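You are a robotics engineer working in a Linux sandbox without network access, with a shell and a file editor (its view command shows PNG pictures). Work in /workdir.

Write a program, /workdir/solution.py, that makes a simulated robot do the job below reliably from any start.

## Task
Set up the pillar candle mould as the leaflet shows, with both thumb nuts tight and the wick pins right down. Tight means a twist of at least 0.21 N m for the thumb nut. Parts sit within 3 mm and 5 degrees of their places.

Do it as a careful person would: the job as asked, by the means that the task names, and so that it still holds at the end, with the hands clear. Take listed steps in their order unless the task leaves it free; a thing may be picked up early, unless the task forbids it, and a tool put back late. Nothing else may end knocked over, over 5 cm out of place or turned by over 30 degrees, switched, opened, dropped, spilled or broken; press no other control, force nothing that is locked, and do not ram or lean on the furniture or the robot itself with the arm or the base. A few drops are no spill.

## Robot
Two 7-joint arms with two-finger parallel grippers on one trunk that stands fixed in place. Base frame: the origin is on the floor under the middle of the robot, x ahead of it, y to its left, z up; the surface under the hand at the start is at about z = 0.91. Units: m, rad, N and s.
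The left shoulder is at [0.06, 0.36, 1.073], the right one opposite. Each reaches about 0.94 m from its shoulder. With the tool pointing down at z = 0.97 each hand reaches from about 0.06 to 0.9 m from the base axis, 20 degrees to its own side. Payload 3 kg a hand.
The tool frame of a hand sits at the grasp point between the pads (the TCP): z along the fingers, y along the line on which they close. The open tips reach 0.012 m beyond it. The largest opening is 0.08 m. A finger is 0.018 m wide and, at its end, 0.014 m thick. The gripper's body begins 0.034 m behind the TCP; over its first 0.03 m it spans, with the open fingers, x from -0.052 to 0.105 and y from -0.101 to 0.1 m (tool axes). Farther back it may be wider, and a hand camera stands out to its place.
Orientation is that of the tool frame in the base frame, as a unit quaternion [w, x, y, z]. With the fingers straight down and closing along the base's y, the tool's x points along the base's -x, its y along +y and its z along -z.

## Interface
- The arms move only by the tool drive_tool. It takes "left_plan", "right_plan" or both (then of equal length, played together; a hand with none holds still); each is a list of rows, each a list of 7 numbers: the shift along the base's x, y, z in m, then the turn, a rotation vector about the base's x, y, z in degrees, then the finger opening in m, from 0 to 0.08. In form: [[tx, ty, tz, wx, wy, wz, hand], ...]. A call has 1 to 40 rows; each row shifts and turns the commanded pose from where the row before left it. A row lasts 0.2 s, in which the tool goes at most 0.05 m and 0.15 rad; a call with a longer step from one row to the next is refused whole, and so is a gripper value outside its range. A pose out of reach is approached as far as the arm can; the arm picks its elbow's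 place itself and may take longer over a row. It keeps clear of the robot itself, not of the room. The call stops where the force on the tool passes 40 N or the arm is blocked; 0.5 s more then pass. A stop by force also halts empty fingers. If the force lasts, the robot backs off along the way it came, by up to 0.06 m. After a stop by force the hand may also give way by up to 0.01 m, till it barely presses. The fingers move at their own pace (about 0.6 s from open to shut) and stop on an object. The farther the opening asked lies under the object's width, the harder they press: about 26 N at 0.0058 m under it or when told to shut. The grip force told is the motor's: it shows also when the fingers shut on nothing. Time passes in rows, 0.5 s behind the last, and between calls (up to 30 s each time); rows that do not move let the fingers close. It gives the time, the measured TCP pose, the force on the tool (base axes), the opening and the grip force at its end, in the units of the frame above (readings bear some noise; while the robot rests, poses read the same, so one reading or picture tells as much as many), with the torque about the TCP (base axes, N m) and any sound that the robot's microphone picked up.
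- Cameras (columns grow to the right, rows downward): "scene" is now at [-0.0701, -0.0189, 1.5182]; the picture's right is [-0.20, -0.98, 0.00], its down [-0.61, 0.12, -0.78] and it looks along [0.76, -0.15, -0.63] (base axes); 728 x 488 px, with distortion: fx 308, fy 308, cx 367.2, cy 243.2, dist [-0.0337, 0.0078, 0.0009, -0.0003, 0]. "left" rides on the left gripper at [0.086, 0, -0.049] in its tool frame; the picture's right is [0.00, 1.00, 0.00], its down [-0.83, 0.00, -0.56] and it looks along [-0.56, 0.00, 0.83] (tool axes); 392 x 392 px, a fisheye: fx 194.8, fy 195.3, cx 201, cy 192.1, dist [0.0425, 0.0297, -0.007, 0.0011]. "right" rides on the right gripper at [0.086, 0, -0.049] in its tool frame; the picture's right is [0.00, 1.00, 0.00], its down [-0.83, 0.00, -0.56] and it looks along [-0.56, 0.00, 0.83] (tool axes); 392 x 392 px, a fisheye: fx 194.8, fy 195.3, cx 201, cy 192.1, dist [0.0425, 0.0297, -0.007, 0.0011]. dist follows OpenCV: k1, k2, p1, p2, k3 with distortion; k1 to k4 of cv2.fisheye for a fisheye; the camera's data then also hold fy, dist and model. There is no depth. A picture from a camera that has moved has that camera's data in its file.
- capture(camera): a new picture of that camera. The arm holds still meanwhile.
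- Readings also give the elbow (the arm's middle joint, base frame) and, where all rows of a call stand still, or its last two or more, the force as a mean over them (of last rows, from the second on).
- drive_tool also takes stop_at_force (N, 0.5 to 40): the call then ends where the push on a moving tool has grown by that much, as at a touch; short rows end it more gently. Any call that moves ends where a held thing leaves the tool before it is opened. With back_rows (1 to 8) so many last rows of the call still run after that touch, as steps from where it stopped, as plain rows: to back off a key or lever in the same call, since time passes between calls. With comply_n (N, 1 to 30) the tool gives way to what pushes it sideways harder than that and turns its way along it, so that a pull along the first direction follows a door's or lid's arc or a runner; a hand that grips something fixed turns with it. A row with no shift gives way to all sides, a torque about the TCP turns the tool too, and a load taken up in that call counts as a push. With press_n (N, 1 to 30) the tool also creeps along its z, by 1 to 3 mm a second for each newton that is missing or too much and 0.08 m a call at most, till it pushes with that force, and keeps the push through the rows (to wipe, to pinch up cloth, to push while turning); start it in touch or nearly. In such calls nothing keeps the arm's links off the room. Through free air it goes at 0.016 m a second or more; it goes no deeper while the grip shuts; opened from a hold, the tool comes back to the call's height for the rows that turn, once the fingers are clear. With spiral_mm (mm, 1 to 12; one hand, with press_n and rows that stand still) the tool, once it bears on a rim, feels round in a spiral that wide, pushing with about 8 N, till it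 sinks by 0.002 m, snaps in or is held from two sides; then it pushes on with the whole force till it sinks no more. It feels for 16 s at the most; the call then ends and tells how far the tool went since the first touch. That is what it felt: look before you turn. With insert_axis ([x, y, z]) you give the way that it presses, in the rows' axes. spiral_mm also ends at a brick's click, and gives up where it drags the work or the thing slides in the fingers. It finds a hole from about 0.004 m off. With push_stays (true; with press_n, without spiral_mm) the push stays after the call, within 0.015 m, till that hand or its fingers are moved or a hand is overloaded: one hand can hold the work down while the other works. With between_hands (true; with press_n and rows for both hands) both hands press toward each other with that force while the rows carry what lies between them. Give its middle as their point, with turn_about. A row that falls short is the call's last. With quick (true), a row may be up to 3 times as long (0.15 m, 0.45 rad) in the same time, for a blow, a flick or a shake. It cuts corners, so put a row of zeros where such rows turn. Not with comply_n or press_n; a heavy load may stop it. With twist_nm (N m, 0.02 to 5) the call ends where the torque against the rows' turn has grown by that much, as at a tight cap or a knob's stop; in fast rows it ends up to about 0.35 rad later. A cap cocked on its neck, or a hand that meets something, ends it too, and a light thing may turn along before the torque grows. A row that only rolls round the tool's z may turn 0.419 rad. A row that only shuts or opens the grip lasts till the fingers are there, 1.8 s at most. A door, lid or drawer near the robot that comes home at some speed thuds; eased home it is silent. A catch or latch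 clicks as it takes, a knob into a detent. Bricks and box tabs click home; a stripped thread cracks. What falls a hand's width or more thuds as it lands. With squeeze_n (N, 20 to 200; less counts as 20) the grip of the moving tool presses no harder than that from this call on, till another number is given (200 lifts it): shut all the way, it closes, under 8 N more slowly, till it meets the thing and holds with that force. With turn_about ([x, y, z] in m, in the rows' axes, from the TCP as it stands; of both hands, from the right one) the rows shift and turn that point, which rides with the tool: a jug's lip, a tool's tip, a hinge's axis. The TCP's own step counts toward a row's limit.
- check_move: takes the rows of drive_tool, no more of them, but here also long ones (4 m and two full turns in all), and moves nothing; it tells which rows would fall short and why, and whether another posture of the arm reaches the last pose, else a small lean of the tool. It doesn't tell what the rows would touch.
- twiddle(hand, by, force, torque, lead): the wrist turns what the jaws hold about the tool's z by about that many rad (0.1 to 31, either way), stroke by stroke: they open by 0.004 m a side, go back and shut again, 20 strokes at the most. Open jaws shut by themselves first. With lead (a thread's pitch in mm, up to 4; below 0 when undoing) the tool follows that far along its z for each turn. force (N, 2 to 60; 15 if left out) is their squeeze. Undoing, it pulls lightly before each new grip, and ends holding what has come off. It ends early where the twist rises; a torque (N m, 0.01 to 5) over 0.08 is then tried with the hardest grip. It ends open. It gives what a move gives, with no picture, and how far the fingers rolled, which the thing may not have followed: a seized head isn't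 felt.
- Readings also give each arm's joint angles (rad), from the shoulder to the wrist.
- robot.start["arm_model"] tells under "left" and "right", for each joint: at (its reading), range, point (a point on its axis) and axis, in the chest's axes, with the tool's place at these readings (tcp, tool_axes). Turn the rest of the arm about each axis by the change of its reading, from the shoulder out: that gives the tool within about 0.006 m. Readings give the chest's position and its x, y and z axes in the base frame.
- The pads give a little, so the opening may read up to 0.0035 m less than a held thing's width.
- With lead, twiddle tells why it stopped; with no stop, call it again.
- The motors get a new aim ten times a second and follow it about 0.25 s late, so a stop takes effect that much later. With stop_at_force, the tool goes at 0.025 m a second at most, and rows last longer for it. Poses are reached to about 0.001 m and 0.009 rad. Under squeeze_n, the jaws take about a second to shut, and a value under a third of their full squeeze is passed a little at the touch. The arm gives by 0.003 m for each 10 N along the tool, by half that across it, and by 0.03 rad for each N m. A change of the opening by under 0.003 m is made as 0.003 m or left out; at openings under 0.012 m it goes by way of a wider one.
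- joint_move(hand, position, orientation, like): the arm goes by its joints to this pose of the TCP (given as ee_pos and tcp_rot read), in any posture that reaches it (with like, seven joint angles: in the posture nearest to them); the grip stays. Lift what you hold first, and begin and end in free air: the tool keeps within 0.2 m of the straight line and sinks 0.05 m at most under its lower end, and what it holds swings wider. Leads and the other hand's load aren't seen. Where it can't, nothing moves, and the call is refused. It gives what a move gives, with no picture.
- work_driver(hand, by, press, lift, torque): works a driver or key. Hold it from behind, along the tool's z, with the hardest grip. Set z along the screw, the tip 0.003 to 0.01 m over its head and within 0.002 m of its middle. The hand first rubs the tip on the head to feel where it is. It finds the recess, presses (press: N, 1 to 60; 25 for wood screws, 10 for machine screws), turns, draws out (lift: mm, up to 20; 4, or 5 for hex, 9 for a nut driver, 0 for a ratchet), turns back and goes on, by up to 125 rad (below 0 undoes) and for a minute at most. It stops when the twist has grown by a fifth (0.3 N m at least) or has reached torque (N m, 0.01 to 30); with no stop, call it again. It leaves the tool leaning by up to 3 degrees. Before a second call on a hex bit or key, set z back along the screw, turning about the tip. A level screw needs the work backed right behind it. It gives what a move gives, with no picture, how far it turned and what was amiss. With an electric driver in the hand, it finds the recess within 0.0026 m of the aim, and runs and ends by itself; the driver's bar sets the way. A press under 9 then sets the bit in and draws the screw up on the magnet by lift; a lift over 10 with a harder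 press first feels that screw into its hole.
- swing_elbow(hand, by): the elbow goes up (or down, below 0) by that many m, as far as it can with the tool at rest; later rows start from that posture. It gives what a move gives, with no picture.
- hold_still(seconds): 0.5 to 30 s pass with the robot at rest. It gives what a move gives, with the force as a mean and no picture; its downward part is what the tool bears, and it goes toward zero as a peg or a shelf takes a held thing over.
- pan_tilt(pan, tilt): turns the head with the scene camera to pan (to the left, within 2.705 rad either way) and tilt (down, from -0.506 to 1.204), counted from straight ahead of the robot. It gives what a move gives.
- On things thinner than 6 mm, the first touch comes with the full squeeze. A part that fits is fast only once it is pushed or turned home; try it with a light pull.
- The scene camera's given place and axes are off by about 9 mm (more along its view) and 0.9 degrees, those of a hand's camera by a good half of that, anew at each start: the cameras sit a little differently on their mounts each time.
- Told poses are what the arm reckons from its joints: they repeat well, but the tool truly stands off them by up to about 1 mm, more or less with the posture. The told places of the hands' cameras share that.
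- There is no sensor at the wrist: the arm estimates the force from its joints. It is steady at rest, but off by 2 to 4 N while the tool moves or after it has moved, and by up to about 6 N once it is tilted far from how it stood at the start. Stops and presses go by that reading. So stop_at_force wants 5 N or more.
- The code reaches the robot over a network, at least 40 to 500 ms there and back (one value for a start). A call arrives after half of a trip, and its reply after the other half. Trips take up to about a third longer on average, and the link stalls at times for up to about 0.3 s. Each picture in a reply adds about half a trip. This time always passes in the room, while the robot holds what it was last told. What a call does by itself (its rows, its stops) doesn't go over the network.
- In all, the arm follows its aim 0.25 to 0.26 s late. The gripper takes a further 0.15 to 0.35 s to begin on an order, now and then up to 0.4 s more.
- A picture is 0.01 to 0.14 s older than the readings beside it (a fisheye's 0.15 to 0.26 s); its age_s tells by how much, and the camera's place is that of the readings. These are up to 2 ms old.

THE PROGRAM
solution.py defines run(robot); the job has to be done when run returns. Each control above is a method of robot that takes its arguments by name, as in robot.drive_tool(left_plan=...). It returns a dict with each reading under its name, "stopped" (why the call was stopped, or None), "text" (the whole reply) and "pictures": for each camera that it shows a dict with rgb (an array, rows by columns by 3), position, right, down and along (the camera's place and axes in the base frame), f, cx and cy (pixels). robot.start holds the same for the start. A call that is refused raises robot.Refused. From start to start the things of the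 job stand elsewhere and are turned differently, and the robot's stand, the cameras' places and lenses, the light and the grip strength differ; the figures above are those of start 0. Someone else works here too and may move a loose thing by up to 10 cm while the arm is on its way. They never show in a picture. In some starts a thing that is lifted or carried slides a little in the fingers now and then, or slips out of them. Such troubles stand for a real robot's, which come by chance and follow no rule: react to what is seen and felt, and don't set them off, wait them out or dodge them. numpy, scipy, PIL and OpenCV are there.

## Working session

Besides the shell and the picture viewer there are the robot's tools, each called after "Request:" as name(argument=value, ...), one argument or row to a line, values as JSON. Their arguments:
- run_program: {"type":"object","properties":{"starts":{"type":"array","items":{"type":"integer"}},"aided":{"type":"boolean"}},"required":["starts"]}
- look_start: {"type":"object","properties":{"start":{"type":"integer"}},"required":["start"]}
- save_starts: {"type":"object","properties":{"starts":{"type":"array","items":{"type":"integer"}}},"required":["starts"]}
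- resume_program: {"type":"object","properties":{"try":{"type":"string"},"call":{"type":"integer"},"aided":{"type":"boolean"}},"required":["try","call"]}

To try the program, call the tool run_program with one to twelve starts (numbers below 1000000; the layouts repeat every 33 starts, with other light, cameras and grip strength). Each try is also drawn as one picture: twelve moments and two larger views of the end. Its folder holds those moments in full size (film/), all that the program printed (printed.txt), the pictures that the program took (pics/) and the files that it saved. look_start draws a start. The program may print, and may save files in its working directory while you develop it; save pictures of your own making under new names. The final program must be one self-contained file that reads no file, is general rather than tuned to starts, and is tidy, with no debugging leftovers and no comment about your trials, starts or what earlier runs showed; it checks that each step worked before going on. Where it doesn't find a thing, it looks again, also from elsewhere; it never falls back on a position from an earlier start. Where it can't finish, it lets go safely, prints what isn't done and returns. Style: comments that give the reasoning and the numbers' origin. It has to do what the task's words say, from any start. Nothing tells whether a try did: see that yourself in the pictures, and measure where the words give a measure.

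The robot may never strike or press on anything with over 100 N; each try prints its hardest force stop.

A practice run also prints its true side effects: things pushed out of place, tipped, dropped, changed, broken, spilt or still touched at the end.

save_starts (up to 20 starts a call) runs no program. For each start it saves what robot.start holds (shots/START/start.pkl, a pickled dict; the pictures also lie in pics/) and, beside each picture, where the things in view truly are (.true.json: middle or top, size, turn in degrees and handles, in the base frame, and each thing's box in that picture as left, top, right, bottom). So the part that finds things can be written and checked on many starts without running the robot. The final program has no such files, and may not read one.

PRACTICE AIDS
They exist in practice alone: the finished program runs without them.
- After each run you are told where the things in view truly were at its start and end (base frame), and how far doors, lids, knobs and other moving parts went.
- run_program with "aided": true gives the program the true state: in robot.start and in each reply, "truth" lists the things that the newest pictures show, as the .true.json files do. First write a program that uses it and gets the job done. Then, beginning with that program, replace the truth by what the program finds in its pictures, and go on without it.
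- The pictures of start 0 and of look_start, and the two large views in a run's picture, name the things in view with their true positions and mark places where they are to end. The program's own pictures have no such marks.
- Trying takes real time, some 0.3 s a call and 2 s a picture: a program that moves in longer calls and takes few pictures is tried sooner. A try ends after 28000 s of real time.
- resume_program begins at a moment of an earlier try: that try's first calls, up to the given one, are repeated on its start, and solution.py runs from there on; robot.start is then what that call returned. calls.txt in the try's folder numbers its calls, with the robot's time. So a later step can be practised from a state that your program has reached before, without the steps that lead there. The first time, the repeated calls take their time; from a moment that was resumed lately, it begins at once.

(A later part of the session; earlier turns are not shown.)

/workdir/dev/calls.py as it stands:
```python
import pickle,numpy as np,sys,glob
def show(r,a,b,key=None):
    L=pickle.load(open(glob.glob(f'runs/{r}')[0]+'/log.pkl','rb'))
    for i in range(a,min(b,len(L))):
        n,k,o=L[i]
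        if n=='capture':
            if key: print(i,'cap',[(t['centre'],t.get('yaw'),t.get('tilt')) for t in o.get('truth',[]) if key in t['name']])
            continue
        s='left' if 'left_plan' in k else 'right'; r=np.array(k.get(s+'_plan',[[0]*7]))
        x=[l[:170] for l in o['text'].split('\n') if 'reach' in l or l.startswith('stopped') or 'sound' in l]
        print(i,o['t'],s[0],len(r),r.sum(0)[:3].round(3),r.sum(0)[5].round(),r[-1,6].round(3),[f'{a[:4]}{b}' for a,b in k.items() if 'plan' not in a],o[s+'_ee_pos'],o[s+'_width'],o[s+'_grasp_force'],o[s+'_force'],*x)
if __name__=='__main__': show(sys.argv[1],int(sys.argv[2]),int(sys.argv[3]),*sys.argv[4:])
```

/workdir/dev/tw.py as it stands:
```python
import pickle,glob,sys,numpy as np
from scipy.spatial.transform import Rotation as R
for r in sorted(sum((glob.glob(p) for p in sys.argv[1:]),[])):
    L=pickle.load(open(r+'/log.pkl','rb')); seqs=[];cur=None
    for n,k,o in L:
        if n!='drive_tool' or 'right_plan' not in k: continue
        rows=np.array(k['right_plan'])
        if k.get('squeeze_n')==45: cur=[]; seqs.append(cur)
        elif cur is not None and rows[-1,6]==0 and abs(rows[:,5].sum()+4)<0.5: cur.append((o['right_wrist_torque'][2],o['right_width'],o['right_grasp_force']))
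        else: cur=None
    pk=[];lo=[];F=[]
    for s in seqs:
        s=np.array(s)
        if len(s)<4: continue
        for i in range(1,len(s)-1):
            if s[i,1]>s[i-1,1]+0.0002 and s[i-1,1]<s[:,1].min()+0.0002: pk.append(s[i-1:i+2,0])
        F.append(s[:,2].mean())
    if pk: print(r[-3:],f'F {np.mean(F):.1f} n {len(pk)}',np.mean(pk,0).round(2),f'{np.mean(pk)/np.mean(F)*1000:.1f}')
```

Request:
run_program(
  starts=[245,251,252,253,254,255,256,257,258,259,260,261],
)

```text
start 245: the program ran to its end; ended at 905 s after 595 calls; force stops 0; side effects: none; picture: runs/036_start245/film.png
truly, at the start (base frame, m): mould plate middle [0.663, -0.217, 0.978], turned -86.0 degrees; red silicone cone middle [0.792, -0.117, 0.922], turned -2.0 degrees; narrow mould tube middle [0.792, -0.289, 0.95], turned -110.0 degrees; yellow silicone cone middle [0.733, -0.005, 0.922], turned 160.0 degrees; medium mould tube middle [0.519, -0.015, 0.95], turned 95.0 degrees; blue silicone cone middle [0.616, 0.024, 0.922], turned 16.0 degrees; wide mould tube middle [0.895, 0.103, 0.95], turned -84.0 degrees; clamp bar middle [0.509, -0.261, 0.916], turned -88.0 degrees; wick pin middle [0.685, -0.418, 0.977], turned 30.0 degrees; wick pin middle [0.71, -0.461, 0.977], turned 30.0 degrees; wick pin middle [0.731, -0.498, 0.977], turned 30.0 degrees; thumb nut middle [0.601, -0.386, 0.917], turned -119.0 degrees; thumb nut middle [0.574, -0.51, 0.917], turned -8.0 degrees; pin holder middle [0.709, -0.459, 0.932], turned -60.0 degrees
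truly, at the end (base frame, m): mould plate middle [0.664, -0.217, 0.978], turned -85.0 degrees; red silicone cone middle [0.658, -0.154, 0.934], turned -173.0 degrees; narrow mould tube middle [0.657, -0.153, 0.976], turned 89.0 degrees; yellow silicone cone middle [0.664, -0.218, 0.934], turned 106.0 degrees; medium mould tube middle [0.664, -0.218, 0.976], turned 72.0 degrees; blue silicone cone middle [0.67, -0.281, 0.934], turned 65.0 degrees; wide mould tube middle [0.67, -0.281, 0.976], turned 7.0 degrees; clamp bar middle [0.664, -0.217, 1.022], turned -85.0 degrees; wick pin middle [0.658, -0.154, 0.987], turned 95.0 degrees; wick pin middle [0.664, -0.218, 0.987], turned 95.0 degrees; wick pin middle [0.669, -0.282, 0.987], turned 95.0 degrees; thumb nut middle [0.654, -0.112, 1.035], turned -118.0 degrees; thumb nut middle [0.673, -0.323, 1.035], turned 17.0 degrees
truly, parts that move: sink unit cupboard door turns from 0 (shut) to 94 (open) degrees: 0 at the start, 0 to 0 on the way, 0 at the end
The nuts hold 0.29 and 0.33 N m.
The mould is set up.

start 251: the program ran to its end; ended at 974 s after 652 calls; force stops 0; side effects: none; picture: runs/036_start251/film.png
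truly, at the start (base frame, m): mould plate middle [0.685, -0.175, 0.978], turned -87.0 degrees; red silicone cone middle [0.73, -0.362, 0.922], turned -86.0 degrees; narrow mould tube middle [0.783, -0.213, 0.95], turned 127.0 degrees; yellow silicone cone middle [0.863, 0.039, 0.922], turned 69.0 degrees; medium mould tube middle [0.528, 0.064, 0.95], turned -4.0 degrees; blue silicone cone middle [0.521, -0.033, 0.922], turned -54.0 degrees; wide mould tube middle [0.672, 0.046, 0.95], turned 47.0 degrees; clamp bar middle [0.553, -0.216, 0.916], turned 103.0 degrees; wick pin middle [0.781, -0.444, 0.977], turned -27.0 degrees; wick pin middle [0.758, -0.488, 0.977], turned -27.0 degrees; wick pin middle [0.739, -0.526, 0.977], turned -27.0 degrees; thumb nut middle [0.636, -0.482, 0.917], turned 27.0 degrees; thumb nut middle [0.61, -0.417, 0.917], turned 58.0 degrees; pin holder middle [0.759, -0.486, 0.932], turned -117.0 degrees
truly, at the end (base frame, m): mould plate middle [0.686, -0.176, 0.978], turned -87.0 degrees; red silicone cone middle [0.682, -0.111, 0.934], turned 143.0 degrees; narrow mould tube middle [0.682, -0.111, 0.976], turned -79.0 degrees; yellow silicone cone middle [0.686, -0.176, 0.934], turned 123.0 degrees; medium mould tube middle [0.686, -0.176, 0.976], turned -42.0 degrees; blue silicone cone middle [0.689, -0.239, 0.934], turned -54.0 degrees; wide mould tube middle [0.689, -0.239, 0.976], turned 20.0 degrees; clamp bar middle [0.686, -0.175, 1.022], turned 93.0 degrees; wick pin middle [0.683, -0.111, 0.987], turned -87.0 degrees; wick pin middle [0.686, -0.176, 0.987], turned -87.0 degrees; wick pin middle [0.689, -0.24, 0.987], turned 93.0 degrees; thumb nut middle [0.691, -0.282, 1.035], turned 36.0 degrees; thumb nut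 middle [0.68, -0.07, 1.035], turned 82.0 degrees
truly, parts that move: sink unit cupboard door turns from 0 (shut) to 94 (open) degrees: 0 at the start, 0 to 0 on the way, 0 at the end
The nuts hold 0.50 and 0.48 N m.
Trying again: the pin does not sit on its seat.
The mould is set up.

start 252: the program ran to its end; ended at 984 s after 634 calls; force stops 0; side effects: none; picture: runs/036_start252/film.png
truly, at the start (base frame, m): mould plate middle [0.699, -0.248, 0.978], turned -93.0 degrees; red silicone cone middle [0.741, -0.045, 0.922], turned 82.0 degrees; narrow mould tube middle [0.825, -0.023, 0.95], turned -161.0 degrees; yellow silicone cone middle [0.797, -0.357, 0.922], turned 5.0 degrees; medium mould tube middle [0.703, 0.045, 0.95], turned 80.0 degrees; blue silicone cone middle [0.806, -0.122, 0.922], turned 85.0 degrees; wide mould tube middle [0.812, 0.084, 0.95], turned -23.0 degrees; clamp bar middle [0.581, -0.206, 0.916], turned -78.0 degrees; wick pin middle [0.757, -0.456, 0.977], turned 15.0 degrees; wick pin middle [0.77, -0.504, 0.977], turned 15.0 degrees; wick pin middle [0.781, -0.545, 0.977], turned 15.0 degrees; thumb nut middle [0.675, -0.42, 0.917], turned -110.0 degrees; thumb nut middle [0.609, -0.568, 0.917], turned 176.0 degrees
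truly, at the end (base frame, m): mould plate middle [0.7, -0.248, 0.978], turned -93.0 degrees; red silicone cone middle [0.703, -0.184, 0.934], turned -116.0 degrees; narrow mould tube middle [0.703, -0.184, 0.976], turned -46.0 degrees; yellow silicone cone middle [0.7, -0.249, 0.934], turned 11.0 degrees; medium mould tube middle [0.701, -0.249, 0.976], turned 5.0 degrees; blue silicone cone middle [0.697, -0.312, 0.934], turned -2.0 degrees; wide mould tube middle [0.697, -0.312, 0.976], turned 169.0 degrees; clamp bar middle [0.701, -0.248, 1.022], turned -93.0 degrees; wick pin middle [0.704, -0.185, 0.987], turned 67.0 degrees; wick pin middle [0.701, -0.248, 0.987], turned 86.0 degrees; wick pin middle [0.697, -0.312, 0.987], turned 78.0 degrees; thumb nut middle [0.695, -0.354, 1.035], turned -11.0 degrees; thumb nut middle [0.706, -0.142, 1.035], turned -144.0 degrees
truly, parts that move: sink unit cupboard door turns from 0 (shut) to 94 (open) degrees: 0 at the start, 0 to 0 on the way, 0 at the end
Trying again: the wide cone is not where it was.
The nuts hold 0.50 and 0.43 N m.
The mould is set up.

start 253: the program ran to its end; ended at 1065 s after 640 calls; force stops 0; side effects: none; picture: runs/036_start253/film.png
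truly, at the start (base frame, m): mould plate middle [0.649, -0.191, 0.978], turned 89.0 degrees; red silicone cone middle [0.652, -0.003, 0.922], turned 138.0 degrees; narrow mould tube middle [0.839, 0.112, 0.95], turned 108.0 degrees; yellow silicone cone middle [0.778, -0.169, 0.922], turned -177.0 degrees; medium mould tube middle [0.53, 0.0, 0.95], turned -43.0 degrees; blue silicone cone middle [0.791, -0.074, 0.922], turned 56.0 degrees; wide mould tube middle [0.727, 0.1, 0.95], turned -132.0 degrees; clamp bar middle [0.532, -0.213, 0.916], turned -106.0 degrees; wick pin middle [0.694, -0.41, 0.977], turned 25.0 degrees; wick pin middle [0.715, -0.455, 0.977], turned 25.0 degrees; wick pin middle [0.733, -0.493, 0.977], turned 25.0 degrees; thumb nut middle [0.566, -0.397, 0.917], turned 26.0 degrees; thumb nut middle [0.541, -0.548, 0.917], turned -86.0 degrees
truly, at the end (base frame, m): mould plate middle [0.65, -0.191, 0.978], turned 88.0 degrees; red silicone cone middle [0.648, -0.255, 0.934], turned 132.0 degrees; narrow mould tube middle [0.648, -0.255, 0.976], turned -160.0 degrees; yellow silicone cone middle [0.65, -0.192, 0.934], turned 132.0 degrees; medium mould tube middle [0.65, -0.192, 0.976], turned -66.0 degrees; blue silicone cone middle [0.652, -0.128, 0.934], turned -149.0 degrees; wide mould tube middle [0.652, -0.128, 0.976], turned -25.0 degrees; clamp bar middle [0.65, -0.192, 1.022], turned -92.0 degrees; wick pin middle [0.648, -0.256, 0.987], turned 89.0 degrees; wick pin middle [0.651, -0.192, 0.987], turned 88.0 degrees; wick pin middle [0.652, -0.129, 0.987], turned 88.0 degrees; thumb nut middle [0.647, -0.297, 1.035], turned 36.0 degrees; thumb nut middle [0.653, -0.086, 1.035], turned -46.0 degrees
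truly, parts that move: sink unit cupboard door turns from 0 (shut) to 94 (open) degrees: 0 at the start, 0 to 0 on the way, 0 at the end
Trying again: the fingers met something beside the wide tube.
The nuts hold 0.55 and 0.40 N m.
The mould is set up.

start 254: the program ran to its end; ended at 1031 s after 634 calls; force stops 0; side effects: none; picture: runs/036_start254/film.png
truly, at the start (base frame, m): mould plate middle [0.678, -0.175, 0.978], turned -90.0 degrees; red silicone cone middle [0.573, 0.074, 0.922], turned -160.0 degrees; narrow mould tube middle [0.653, 0.083, 0.95], turned -159.0 degrees; yellow silicone cone middle [0.874, 0.087, 0.922], turned 2.0 degrees; medium mould tube middle [0.794, 0.09, 0.95], turned -8.0 degrees; blue silicone cone middle [0.744, 0.002, 0.922], turned 31.0 degrees; wide mould tube middle [0.771, -0.145, 0.95], turned 82.0 degrees; clamp bar middle [0.54, -0.511, 0.916], turned 89.0 degrees; wick pin middle [0.698, -0.391, 0.977], turned 22.0 degrees; wick pin middle [0.717, -0.437, 0.977], turned 22.0 degrees; wick pin middle [0.732, -0.476, 0.977], turned 22.0 degrees; thumb nut middle [0.555, -0.221, 0.917], turned -77.0 degrees; thumb nut middle [0.597, -0.482, 0.917], turned -51.0 degrees; pin holder middle [0.716, -0.435, 0.932], turned -68.0 degrees
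truly, at the end (base frame, m): mould plate middle [0.678, -0.176, 0.978], turned -89.0 degrees; red silicone cone middle [0.677, -0.111, 0.934], turned 7.0 degrees; narrow mould tube middle [0.677, -0.111, 0.976], turned 43.0 degrees; yellow silicone cone middle [0.678, -0.176, 0.934], turned -47.0 degrees; medium mould tube middle [0.678, -0.175, 0.976], turned 49.0 degrees; blue silicone cone middle [0.679, -0.239, 0.934], turned -93.0 degrees; wide mould tube middle [0.68, -0.239, 0.976], turned -11.0 degrees; clamp bar middle [0.679, -0.175, 1.022], turned -89.0 degrees; wick pin middle [0.679, -0.176, 0.987], turned 91.0 degrees; wick pin middle [0.677, -0.112, 0.987], turned 92.0 degrees; wick pin middle [0.68, -0.239, 0.987], turned 91.0 degrees; thumb nut middle [0.677, -0.07, 1.035], turned -51.0 degrees; thumb nut middle [0.679, -0.282, 1.035], turned -39.0 degrees
truly, parts that move: sink unit cupboard door turns from 0 (shut) to 94 (open) degrees: 0 at the start, 0 to 0 on the way, 0 at the end
The nuts hold 0.47 and 0.49 N m.
The mould is set up.

start 255: the program ran to its end; ended at 954 s after 621 calls; force stops 1, the hardest at 40 N; side effects: none; picture: runs/036_start255/film.png
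truly, at the start (base frame, m): mould plate middle [0.774, -0.479, 0.978], turned -92.0 degrees; red silicone cone middle [0.702, -0.064, 0.922], turned 160.0 degrees; narrow mould tube middle [0.59, 0.111, 0.95], turned 16.0 degrees; yellow silicone cone middle [0.756, -0.162, 0.922], turned -135.0 degrees; medium mould tube middle [0.821, 0.104, 0.95], turned -82.0 degrees; blue silicone cone middle [0.614, 0.018, 0.922], turned 118.0 degrees; wide mould tube middle [0.678, 0.123, 0.95], turned -94.0 degrees; clamp bar middle [0.532, -0.237, 0.916], turned -93.0 degrees; wick pin middle [0.656, -0.302, 0.977], turned -28.0 degrees; wick pin middle [0.633, -0.346, 0.977], turned -28.0 degrees; wick pin middle [0.614, -0.384, 0.977], turned -28.0 degrees; thumb nut middle [0.58, -0.475, 0.917], turned -77.0 degrees; thumb nut middle [0.684, -0.574, 0.917], turned 180.0 degrees; pin holder middle [0.634, -0.345, 0.932], turned -118.0 degrees
truly, at the end (base frame, m): mould plate middle [0.766, -0.481, 0.978], turned -94.0 degrees; red silicone cone middle [0.771, -0.417, 0.934], turned 29.0 degrees; narrow mould tube middle [0.771, -0.417, 0.976], turned -99.0 degrees; yellow silicone cone middle [0.766, -0.481, 0.934], turned -158.0 degrees; medium mould tube middle [0.767, -0.481, 0.976], turned 0.0 degrees; blue silicone cone middle [0.761, -0.544, 0.934], turned 91.0 degrees; wide mould tube middle [0.762, -0.544, 0.976], turned 135.0 degrees; clamp bar middle [0.767, -0.481, 1.022], turned -95.0 degrees; wick pin middle [0.762, -0.545, 0.987], turned 86.0 degrees; wick pin middle [0.767, -0.481, 0.987], turned 86.0 degrees; wick pin middle [0.772, -0.418, 0.987], turned 86.0 degrees; thumb nut middle [0.775, -0.375, 1.035], turned -65.0 degrees; thumb nut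 middle [0.758, -0.587, 1.035], turned 172.0 degrees; pin holder middle [0.634, -0.344, 0.932], turned -117.0 degrees
truly, parts that move: sink unit cupboard door turns from 0 (shut) to 94 (open) degrees: 0 at the start, 0 to 0 on the way, 0 at the end
The nuts hold 0.38 and 0.33 N m.
The mould is set up.

start 256: the program ran to its end; ended at 1182 s after 655 calls; force stops 0; side effects: none; picture: runs/036_start256/film.png
truly, at the start (base frame, m): mould plate middle [0.731, -0.187, 0.978], turned -31.0 degrees; red silicone cone middle [0.768, 0.05, 0.922], turned -24.0 degrees; narrow mould tube middle [0.588, 0.13, 0.95], turned -9.0 degrees; yellow silicone cone middle [0.814, -0.033, 0.922], turned -133.0 degrees; medium mould tube middle [0.829, 0.149, 0.95], turned -8.0 degrees; blue silicone cone middle [0.584, 0.036, 0.922], turned 136.0 degrees; wide mould tube middle [0.674, 0.132, 0.95], turned 68.0 degrees; clamp bar middle [0.564, -0.25, 0.916], turned -94.0 degrees; wick pin middle [0.72, -0.419, 0.977], turned 22.0 degrees; wick pin middle [0.739, -0.465, 0.977], turned 22.0 degrees; wick pin middle [0.756, -0.504, 0.977], turned 22.0 degrees; thumb nut middle [0.644, -0.334, 0.917], turned 31.0 degrees; thumb nut middle [0.649, -0.538, 0.917], turned -30.0 degrees; pin holder middle [0.739, -0.463, 0.932], turned -68.0 degrees
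truly, at the end (base frame, m): mould plate middle [0.73, -0.191, 0.978], turned -31.0 degrees; red silicone cone middle [0.675, -0.159, 0.934], turned 152.0 degrees; narrow mould tube middle [0.675, -0.159, 0.976], turned -125.0 degrees; yellow silicone cone middle [0.73, -0.192, 0.934], turned 135.0 degrees; medium mould tube middle [0.729, -0.192, 0.976], turned 49.0 degrees; blue silicone cone middle [0.785, -0.224, 0.934], turned -170.0 degrees; wide mould tube middle [0.785, -0.224, 0.976], turned -8.0 degrees; clamp bar middle [0.73, -0.191, 1.022], turned -31.0 degrees; wick pin middle [0.676, -0.158, 0.987], turned 149.0 degrees; wick pin middle [0.731, -0.191, 0.987], turned 150.0 degrees; wick pin middle [0.786, -0.224, 0.987], turned 126.0 degrees; thumb nut middle [0.639, -0.136, 1.035], turned 20.0 degrees; thumb nut middle [0.821, -0.246, 1.035], turned -13.0 degrees
truly, parts that move: sink unit cupboard door turns from 0 (shut) to 94 (open) degrees: 0 at the start, 0 to 0 on the way, 0 at the end
Trying again: the bar slipped out of the fingers.
The nuts hold 0.52 and 0.53 N m.
The mould is set up.

start 257: the program ran to its end; ended at 1004 s after 698 calls; force stops 0; side effects: none; picture: runs/036_start257/film.png
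truly, at the start (base frame, m): mould plate middle [0.725, -0.241, 0.978], turned -91.0 degrees; red silicone cone middle [0.822, -0.221, 0.922], turned -17.0 degrees; narrow mould tube middle [0.928, 0.038, 0.95], turned -67.0 degrees; yellow silicone cone middle [0.63, 0.004, 0.922], turned 8.0 degrees; medium mould tube middle [0.629, 0.111, 0.95], turned -151.0 degrees; blue silicone cone middle [0.726, -0.046, 0.922], turned -149.0 degrees; wide mould tube middle [0.761, 0.085, 0.95], turned -51.0 degrees; clamp bar middle [0.574, -0.226, 0.916], turned -81.0 degrees; wick pin middle [0.77, -0.453, 0.977], turned -22.0 degrees; wick pin middle [0.752, -0.499, 0.977], turned -22.0 degrees; wick pin middle [0.736, -0.539, 0.977], turned -22.0 degrees; thumb nut middle [0.611, -0.433, 0.917], turned 52.0 degrees; thumb nut middle [0.666, -0.496, 0.917], turned 42.0 degrees; pin holder middle [0.753, -0.498, 0.932], turned -112.0 degrees
truly, at the end (base frame, m): mould plate middle [0.723, -0.241, 0.978], turned -91.0 degrees; red silicone cone middle [0.723, -0.176, 0.934], turned 145.0 degrees; narrow mould tube middle [0.723, -0.176, 0.976], turned 55.0 degrees; yellow silicone cone middle [0.723, -0.241, 0.934], turned -14.0 degrees; medium mould tube middle [0.723, -0.241, 0.976], turned 179.0 degrees; blue silicone cone middle [0.722, -0.305, 0.934], turned -157.0 degrees; wide mould tube middle [0.722, -0.306, 0.976], turned -48.0 degrees; clamp bar middle [0.723, -0.241, 1.022], turned -91.0 degrees; wick pin middle [0.724, -0.177, 0.987], turned -91.0 degrees; wick pin middle [0.723, -0.241, 0.987], turned -91.0 degrees; wick pin middle [0.722, -0.306, 0.987], turned 89.0 degrees; thumb nut middle [0.724, -0.135, 1.035], turned 78.0 degrees; thumb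 nut middle [0.721, -0.347, 1.035], turned 44.0 degrees
truly, parts that move: sink unit cupboard door turns from 0 (shut) to 94 (open) degrees: 0 at the start, 0 to 0 on the way, 0 at the end
The nuts hold 0.31 and 0.25 N m.
The mould is set up.

start 258: the program ran to its end; ended at 1106 s after 659 calls; force stops 0; side effects: none; picture: runs/036_start258/film.png
truly, at the start (base frame, m): mould plate middle [0.678, -0.175, 0.978], turned -90.0 degrees; red silicone cone middle [0.65, 0.08, 0.922], turned -98.0 degrees; narrow mould tube middle [0.834, 0.061, 0.95], turned -125.0 degrees; yellow silicone cone middle [0.806, -0.259, 0.922], turned -101.0 degrees; medium mould tube middle [0.549, 0.092, 0.95], turned -110.0 degrees; blue silicone cone middle [0.56, 0.007, 0.922], turned 4.0 degrees; wide mould tube middle [0.76, 0.166, 0.95], turned -104.0 degrees; clamp bar middle [0.559, -0.2, 0.916], turned 64.0 degrees; wick pin middle [0.667, -0.396, 0.977], turned 31.0 degrees; wick pin middle [0.692, -0.438, 0.977], turned 31.0 degrees; wick pin middle [0.714, -0.475, 0.977], turned 31.0 degrees; thumb nut middle [0.579, -0.406, 0.917], turned -17.0 degrees; thumb nut middle [0.596, -0.493, 0.917], turned 22.0 degrees; pin holder middle [0.691, -0.437, 0.932], turned -59.0 degrees
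truly, at the end (base frame, m): mould plate middle [0.68, -0.177, 0.978], turned -90.0 degrees; red silicone cone middle [0.68, -0.113, 0.934], turned 60.0 degrees; narrow mould tube middle [0.679, -0.112, 0.976], turned -15.0 degrees; yellow silicone cone middle [0.68, -0.177, 0.934], turned -16.0 degrees; medium mould tube middle [0.68, -0.177, 0.976], turned -136.0 degrees; blue silicone cone middle [0.68, -0.241, 0.934], turned 95.0 degrees; wide mould tube middle [0.68, -0.241, 0.976], turned 86.0 degrees; clamp bar middle [0.681, -0.177, 1.022], turned 90.0 degrees; wick pin middle [0.68, -0.113, 0.987], turned 91.0 degrees; wick pin middle [0.681, -0.177, 0.987], turned 90.0 degrees; wick pin middle [0.68, -0.241, 0.987], turned 91.0 degrees; thumb nut middle [0.68, -0.071, 1.035], turned 78.0 degrees; thumb nut middle [0.68, -0.283, 1.035], turned 26.0 degrees; pin holder middle [0.69, -0.435, 0.932], turned -58.0 degrees
truly, parts that move: sink unit cupboard door turns from 0 (shut) to 94 (open) degrees: 0 at the start, 0 to 0 on the way, 0 at the end
Trying again: the narrow tube is not where it was.
The nuts hold 0.47 and 0.46 N m.
The mould is set up.

start 259: the program ran to its end; ended at 1106 s after 650 calls; force stops 0; side effects: none; picture: runs/036_start259/film.png
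truly, at the start (base frame, m): mould plate middle [0.688, -0.187, 0.978], turned -91.0 degrees; red silicone cone middle [0.84, 0.161, 0.922], turned 42.0 degrees; narrow mould tube middle [0.857, 0.079, 0.95], turned 106.0 degrees; yellow silicone cone middle [0.794, -0.055, 0.922], turned 169.0 degrees; medium mould tube middle [0.544, 0.115, 0.95], turned -114.0 degrees; blue silicone cone middle [0.551, 0.012, 0.922], turned -72.0 degrees; wide mould tube middle [0.671, 0.062, 0.95], turned 130.0 degrees; clamp bar middle [0.554, -0.177, 0.916], turned -102.0 degrees; wick pin middle [0.693, -0.418, 0.977], turned -17.0 degrees; wick pin middle [0.679, -0.465, 0.977], turned -17.0 degrees; wick pin middle [0.666, -0.506, 0.977], turned -17.0 degrees; thumb nut middle [0.551, -0.36, 0.917], turned -18.0 degrees; thumb nut middle [0.581, -0.483, 0.917], turned -77.0 degrees; pin holder middle [0.679, -0.464, 0.932], turned -107.0 degrees
truly, at the end (base frame, m): mould plate middle [0.688, -0.188, 0.978], turned -91.0 degrees; red silicone cone middle [0.689, -0.123, 0.934], turned -171.0 degrees; narrow mould tube middle [0.688, -0.123, 0.976], turned 85.0 degrees; yellow silicone cone middle [0.688, -0.188, 0.934], turned 18.0 degrees; medium mould tube middle [0.688, -0.188, 0.976], turned -143.0 degrees; blue silicone cone middle [0.688, -0.252, 0.934], turned -87.0 degrees; wide mould tube middle [0.688, -0.252, 0.976], turned 82.0 degrees; clamp bar middle [0.689, -0.188, 1.022], turned -91.0 degrees; wick pin middle [0.689, -0.188, 0.987], turned 89.0 degrees; wick pin middle [0.689, -0.123, 0.987], turned 90.0 degrees; wick pin middle [0.688, -0.252, 0.987], turned 89.0 degrees; thumb nut middle [0.689, -0.082, 1.035], turned 6.0 degrees; thumb nut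 middle [0.687, -0.294, 1.035], turned -60.0 degrees; pin holder middle [0.68, -0.463, 0.932], turned -107.0 degrees
truly, parts that move: sink unit cupboard door turns from 0 (shut) to 94 (open) degrees: 0 at the start, 0 to 0 on the way, 0 at the end
The nuts hold 0.57 and 0.37 N m.
The mould is set up.

start 260: the program ran to its end; ended at 887 s after 596 calls; force stops 0; side effects: none; picture: runs/036_start260/film.png
truly, at the start (base frame, m): mould plate middle [0.666, -0.201, 0.978], turned -88.0 degrees; red silicone cone middle [0.767, -0.068, 0.922], turned -115.0 degrees; narrow mould tube middle [0.796, 0.134, 0.95], turned 33.0 degrees; yellow silicone cone middle [0.742, 0.018, 0.922], turned 14.0 degrees; medium mould tube middle [0.56, 0.123, 0.95], turned -57.0 degrees; blue silicone cone middle [0.654, -0.001, 0.922], turned -58.0 degrees; wide mould tube middle [0.651, 0.113, 0.95], turned -135.0 degrees; clamp bar middle [0.544, -0.062, 0.916], turned -70.0 degrees; wick pin middle [0.712, -0.384, 0.977], turned -27.0 degrees; wick pin middle [0.689, -0.428, 0.977], turned -27.0 degrees; wick pin middle [0.67, -0.466, 0.977], turned -27.0 degrees; thumb nut middle [0.52, -0.225, 0.917], turned 174.0 degrees; thumb nut middle [0.585, -0.518, 0.917], turned -13.0 degrees; pin holder middle [0.69, -0.427, 0.932], turned -117.0 degrees
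truly, at the end (base frame, m): mould plate middle [0.665, -0.202, 0.978], turned -88.0 degrees; red silicone cone middle [0.662, -0.138, 0.934], turned 48.0 degrees; narrow mould tube middle [0.662, -0.138, 0.976], turned 140.0 degrees; yellow silicone cone middle [0.664, -0.201, 0.934], turned -104.0 degrees; medium mould tube middle [0.664, -0.201, 0.976], turned -109.0 degrees; blue silicone cone middle [0.667, -0.266, 0.934], turned -72.0 degrees; wide mould tube middle [0.667, -0.266, 0.976], turned 148.0 degrees; clamp bar middle [0.666, -0.202, 1.022], turned -88.0 degrees; wick pin middle [0.663, -0.138, 0.987], turned 93.0 degrees; wick pin middle [0.665, -0.202, 0.987], turned 93.0 degrees; wick pin middle [0.668, -0.266, 0.987], turned 93.0 degrees; thumb nut middle [0.669, -0.308, 1.035], turned 150.0 degrees; thumb nut middle [0.661, -0.096, 1.035], turned 11.0 degrees
truly, parts that move: sink unit cupboard door turns from 0 (shut) to 94 (open) degrees: 0 at the start, 0 to 0 on the way, 0 at the end
The nuts hold 0.42 and 0.36 N m.
The mould is set up.

start 261: the program ran to its end; ended at 1223 s after 739 calls; force stops 0; side effects: none; picture: runs/036_start261/film.png
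truly, at the start (base frame, m): mould plate middle [0.667, -0.169, 0.978], turned -89.0 degrees; red silicone cone middle [0.759, -0.003, 0.922], turned 6.0 degrees; narrow mould tube middle [0.648, 0.023, 0.95], turned 20.0 degrees; yellow silicone cone middle [0.788, -0.155, 0.922], turned -71.0 degrees; medium mould tube middle [0.613, 0.096, 0.95], turned 178.0 degrees; blue silicone cone middle [0.534, 0.028, 0.922], turned -107.0 degrees; wide mould tube middle [0.708, 0.131, 0.95], turned 56.0 degrees; clamp bar middle [0.542, -0.197, 0.916], turned 77.0 degrees; wick pin middle [0.762, -0.289, 0.977], turned 20.0 degrees; wick pin middle [0.779, -0.336, 0.977], turned 20.0 degrees; wick pin middle [0.793, -0.376, 0.977], turned 20.0 degrees; thumb nut middle [0.647, -0.411, 0.917], turned 16.0 degrees; thumb nut middle [0.664, -0.495, 0.917], turned -156.0 degrees; pin holder middle [0.778, -0.334, 0.932], turned -70.0 degrees
truly, at the end (base frame, m): mould plate middle [0.669, -0.169, 0.978], turned -87.0 degrees; red silicone cone middle [0.666, -0.106, 0.934], turned 145.0 degrees; narrow mould tube middle [0.666, -0.106, 0.976], turned -103.0 degrees; yellow silicone cone middle [0.669, -0.17, 0.934], turned -136.0 degrees; medium mould tube middle [0.669, -0.17, 0.976], turned 157.0 degrees; blue silicone cone middle [0.673, -0.233, 0.934], turned -24.0 degrees; wide mould tube middle [0.673, -0.233, 0.976], turned -74.0 degrees; clamp bar middle [0.67, -0.169, 1.022], turned 93.0 degrees; wick pin middle [0.666, -0.105, 0.987], turned 110.0 degrees; wick pin middle [0.67, -0.169, 0.987], turned -87.0 degrees; wick pin middle [0.673, -0.233, 0.987], turned -108.0 degrees; thumb nut middle [0.664, -0.063, 1.035], turned 48.0 degrees; thumb nut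 middle [0.674, -0.275, 1.035], turned -149.0 degrees
truly, parts that move: sink unit cupboard door turns from 0 (shut) to 94 (open) degrees: 0 at the start, 0 to 0 on the way, 0 at the end
Trying again: the bar slipped out of the fingers.
The nuts hold 0.40 and 0.29 N m.
The mould is set up.
```

```bash
cd /workdir && export OMP_NUM_THREADS=1; grep -B4 -A3 "passed" runs/036_start255/notes.txt | cut -c1-130; n=$(grep "passed" runs/036_start255/notes.txt | sed 's/.*#\([0-9]*\).*/\1/'); python3 dev/calls.py 036_start255 $((n-6)) $((n+3)) | cut -c1-150; echo ---253; grep -B6 -A8 "MISHAP" runs/036_start253/notes.txt | cut -c1-130; echo ---251; grep -B6 -A9 "MISHAP" runs/036_start251/notes.txt | cut -c1-130; echo ---257; grep "wind . 45" runs/036_start257/notes.txt | cut -c1-160; python3 dev/tw.py runs/036_start257
```

```text
 168.7 #96 held wide cone [0.2056,-0.0311,0.] 1 64 0.0566
 168.7 #96 stack [0.1131,0.636] -0.05517 0.875 141
 171.1 #98 stack [-0.0715,0.0727] -0.04441 0.8929 148
 179.2 #104 insert wide cone [0.,0.] short -0.2012 [-0.2449,0.2601]
 180.3 #105 stop stopped in row 1 (right hand): the force on the tool passed  
 182.2 #107 stack [0.224,-0.1536] 0.007504 0.7489 223
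 182.2 #107 PLACED wide cone 0.1124 0.8 55
 189.7 #110 sight narrow tube [-0.2371,-0.3039] 0.8162 136
99 172.6 r 3 [-0.    -0.    -0.001] -0.0 0.0 [] [0.7723, -0.5422, 0.9506] 0.0566 17.2 [-0.3, 0.2, 1.2]
100 173.8 r 3 [-0. -0.  0.] 0.0 0.0 [] [0.7722, -0.5425, 0.9513] 0.0566 16.9 [-0.2, -0.1, 0.6]
101 175.0 r 3 [-0.  0. -0.] -0.0 0.0 [] [0.7722, -0.5426, 0.9511] 0.0566 17.5 [-0.3, -0.2, 0.6]
102 176.2 r 3 [-0.  0. -0.] -0.0 0.0 [] [0.7716, -0.542, 0.9507] 0.0566 17.0 [0.5, -0.8, 0.6]
103 178.2 r 7 [ 0.     0.    -0.009] 0.0 0.0 ['stop6'] [0.7717, -0.5422, 0.9416] 0.0566 17.8 [1.3, -0.6, 1.6]
104 179.2 r 2 [ 0.     0.    -0.001] 0.0 0.0 ['stop6'] [0.7716, -0.5421, 0.9417] 0.0566 17.5 [-0.1, -0.1, 4.7]
105 180.3 r 3 [0. 0. 0.] 0.0 0.069 [] [0.7717, -0.542, 0.9416] 0.0685 0.1 [1.0, -0.7, 2.3] stopped in row 1 (right hand): the force on the tool passed
106 182.2 r 6 [0.    0.    0.045] 0.0 0.069 [] [0.7715, -0.5421, 0.9867] 0.0687 0.0 [0.8, 1.4, 0.2]
---253
 334.1 #189 insert medium tube [0.,0.] short -0.1996 [-0.2806,0.1658]
 337.4 #192 stack [0.0298,0.0618] 0.2575 0.9205 459
 337.4 #192 PLACED medium tube -0.2557 0.6202 129
 345.3 #195 sight wide tube [-0.8993,-0.9695] 0.9154 130
 348.4 #197 stop stopped in row 6 (right hand): the force on the tool changed 
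 349.6 #198 stop stopped in row 3 (right hand): the force on the tool changed 
 349.6 #198 MISHAP the fingers met something beside the wide tube
 365.8 #207 find stack 0.9559 [0.492,-0.3157,0.] -0.1889
 365.8 #207 gone wide tube 0.02632 342
 365.8 #207 identify wide tube 0.95/328t0* 0.20/303t90 0.06/339t0 0.05/218t90
 394.7 #218 identify wide tube 0.79/478t0* 0.78/478t0 0.16/481t90 0.01/262t0
 394.7 #218 closer wide tube 0.7845 478 [0.7691,0.0585,0.95] 0
 405.7 #221 sight wide tube [-0.6032,-0.686] 0.8308 130
 409.6 #224 sight wide tube [0.5222,0.1304] 0.8151 146
 417.1 #229 grip wide tube right 0.01 [203.5466,10.,0.] 0.0554
---251
 908.5 #623 held pin [-0.3493,-0.1897,0.] 0.5333 10 0.013
 908.5 #623 stack [-0.1302,-0.0055] 0.09908 0.6 65
 910.8 #625 stack [-0.1733,-0.0082] 0.3358 0.5932 59
 925.0 #632 insert pin [0.,0.] short -0.09839 [-0.0342,0.299]
 928.1 #635 stack [0.0276,2.4603] -0.4302 0.6354 96
 928.1 #635 PLACED pin -3.357 0.76 25
 928.1 #635 MISHAP the pin does not sit on its seat
 943.7 #643 find stack 0.733 [0.0945,-2.7196,0.] 0.1495
 943.7 #643 identify pin 0.33/11t87 0.00/28t0 0.00/1t0 0.00/0t87
 943.7 #643 identify pin 0.93/116t0* 0.93/116t0 0.93/116t0 0.93/116t0
 943.7 #643 seat? pin 0.931 116 [0.128,-0.1973,0.] 0.781
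 967.4 #651 identify pin 0.13/46t87 0.14/37t87 0.00/61t87 0.00/0t0
 967.4 #651 identify pin 0.87/149t179* 0.86/148t1 0.86/148t1 0.86/148t1
 967.4 #651 seat? pin 0.8477 151 [0.0472,-0.2472,0.] 0.7158
 967.4 #651 closer pin 0.8411 151 [0.6888,-0.2395,1.037] 0
---257
 856.4 #594 wind 0 45 28 0/14 15/14 0/13 -8/8 16/7 28/7 34/8 22/11 9/14 20/15 11/14 1/13 3/8 23/7 18/10 21/13
 880.0 #615 wind 1 45 16 0/13 -6/8 11/7 25/8 11/13 22/14 10/14 -8/13 0/11 1/7 25/7 25/11 17/13
257 F 23.0 n 4 [0.42 0.26 0.33] 14.7
```

```bash
cd /workdir && ls && wc -l src/*.py && cat dev/build.sh && grep -n "note(" src/*.py
```

```text
bak
dev
pics
runs
shots
solution.py
src
start0
view
   261 src/10_shapes.py
   353 src/20_vision.py
   226 src/30_motion.py
   341 src/40_bench.py
   223 src/50_plan.py
   409 src/60_job.py
  1813 total
#!/bin/bash
# build.sh            practice build;  build.sh "KINDS=..;DROPS=..;SKIP_CLAMP=..;LAST=0" with drops
cd /workdir
if [ -z "$1" ]; then cat src/*.py dev/wrap.py > solution.py; else (cat src/*.py dev/wrap.py; echo "$1"; cat dev/fault.py) > solution.py; fi
python3 -c "import solution"
src/40_bench.py:52:    note('identify', wanted[0].name, ' '.join(f'{o.support:.2f}/{o.sighted:.0f}t{o.tilt:.0f}' + '*' * any(o.p is t.p for t in found) for o in sorted(options, key=doubt)[:len(wanted) + 3]))
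src/40_bench.py:184:        note('mounts', left.mount, right.mount)
src/40_bench.py:217:        note('seat?', part.name, on_seat.support, on_seat.sighted, (on_seat.p - seat.p) * 1000, enough)
src/40_bench.py:244:        note('closer', part.name, as_thought.support, as_thought.sighted, part.middle, part.tilt)
src/40_bench.py:260:                note('gone', thing.name, copy.support, copy.sighted)
src/40_bench.py:297:            note('find stack', support, (copies[0].p - self.plate.p) * 1000, heading((copies[0].R @ self.plate.R.T)[:, 0]))
src/40_bench.py:313:            note('stack', (copies[0].p - self.plate.p)[:2] * 1000, heading((copies[0].R @ self.plate.R.T)[:, 0]), support, sum(c.sighted for c in copies))
src/60_job.py:42:                note('MISHAP', mishap)
src/60_job.py:69:        note('grip', part.name, arm.side, grasp.room, pose()[3:], arm.width)
src/60_job.py:84:        note('hold', arm.hold[0] * 1000, copy.support, copy.sighted)
src/60_job.py:90:        note('sight', part.name, (copy.p - part.p)[:2] * 1000, copy.support, copy.sighted)
src/60_job.py:101:        note('held', part.name, (copy.p - part.p) @ view.tool * 1000, copy.support, copy.sighted, arm.width)
src/60_job.py:119:        note('set down', part.name, place.p, place.tilt, (arm.pose - pose)[2])
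src/60_job.py:160:        note('FERRY', part.name, take.side, take.pose, take.room, 'to', place.p, place.tilt, yaw)
src/60_job.py:223:        note('PLACED', part.name, (copy.p - part.p)[2] * 1000, copy.support, copy.sighted)
src/60_job.py:241:            note('insert', part.name, nudge[:2] * 1000, 'short', short * 1000, (arm.pose - pose)[:2] * 1000)
src/60_job.py:275:            note('rubs', short * 1000)
src/60_job.py:329:        note('nut', self.nuts.index(nut), self.gap(nut) * 1000, nut.support, nut.sighted, 8.0 * (len(longest) - 1))
src/60_job.py:352:            note('stroke', degrees, arm.twist, (arm.pose - arm.aim)[3])
src/60_job.py:381:            note('wind', self.nuts.index(nut), squeeze, stopped, ' '.join(f'{t * 100:.0f}/{w * 1e4 - 280:.0f}' for t, w in zip(twists, widths)))
src/60_job.py:404:        note('GIVE UP', traceback.format_exc())
```

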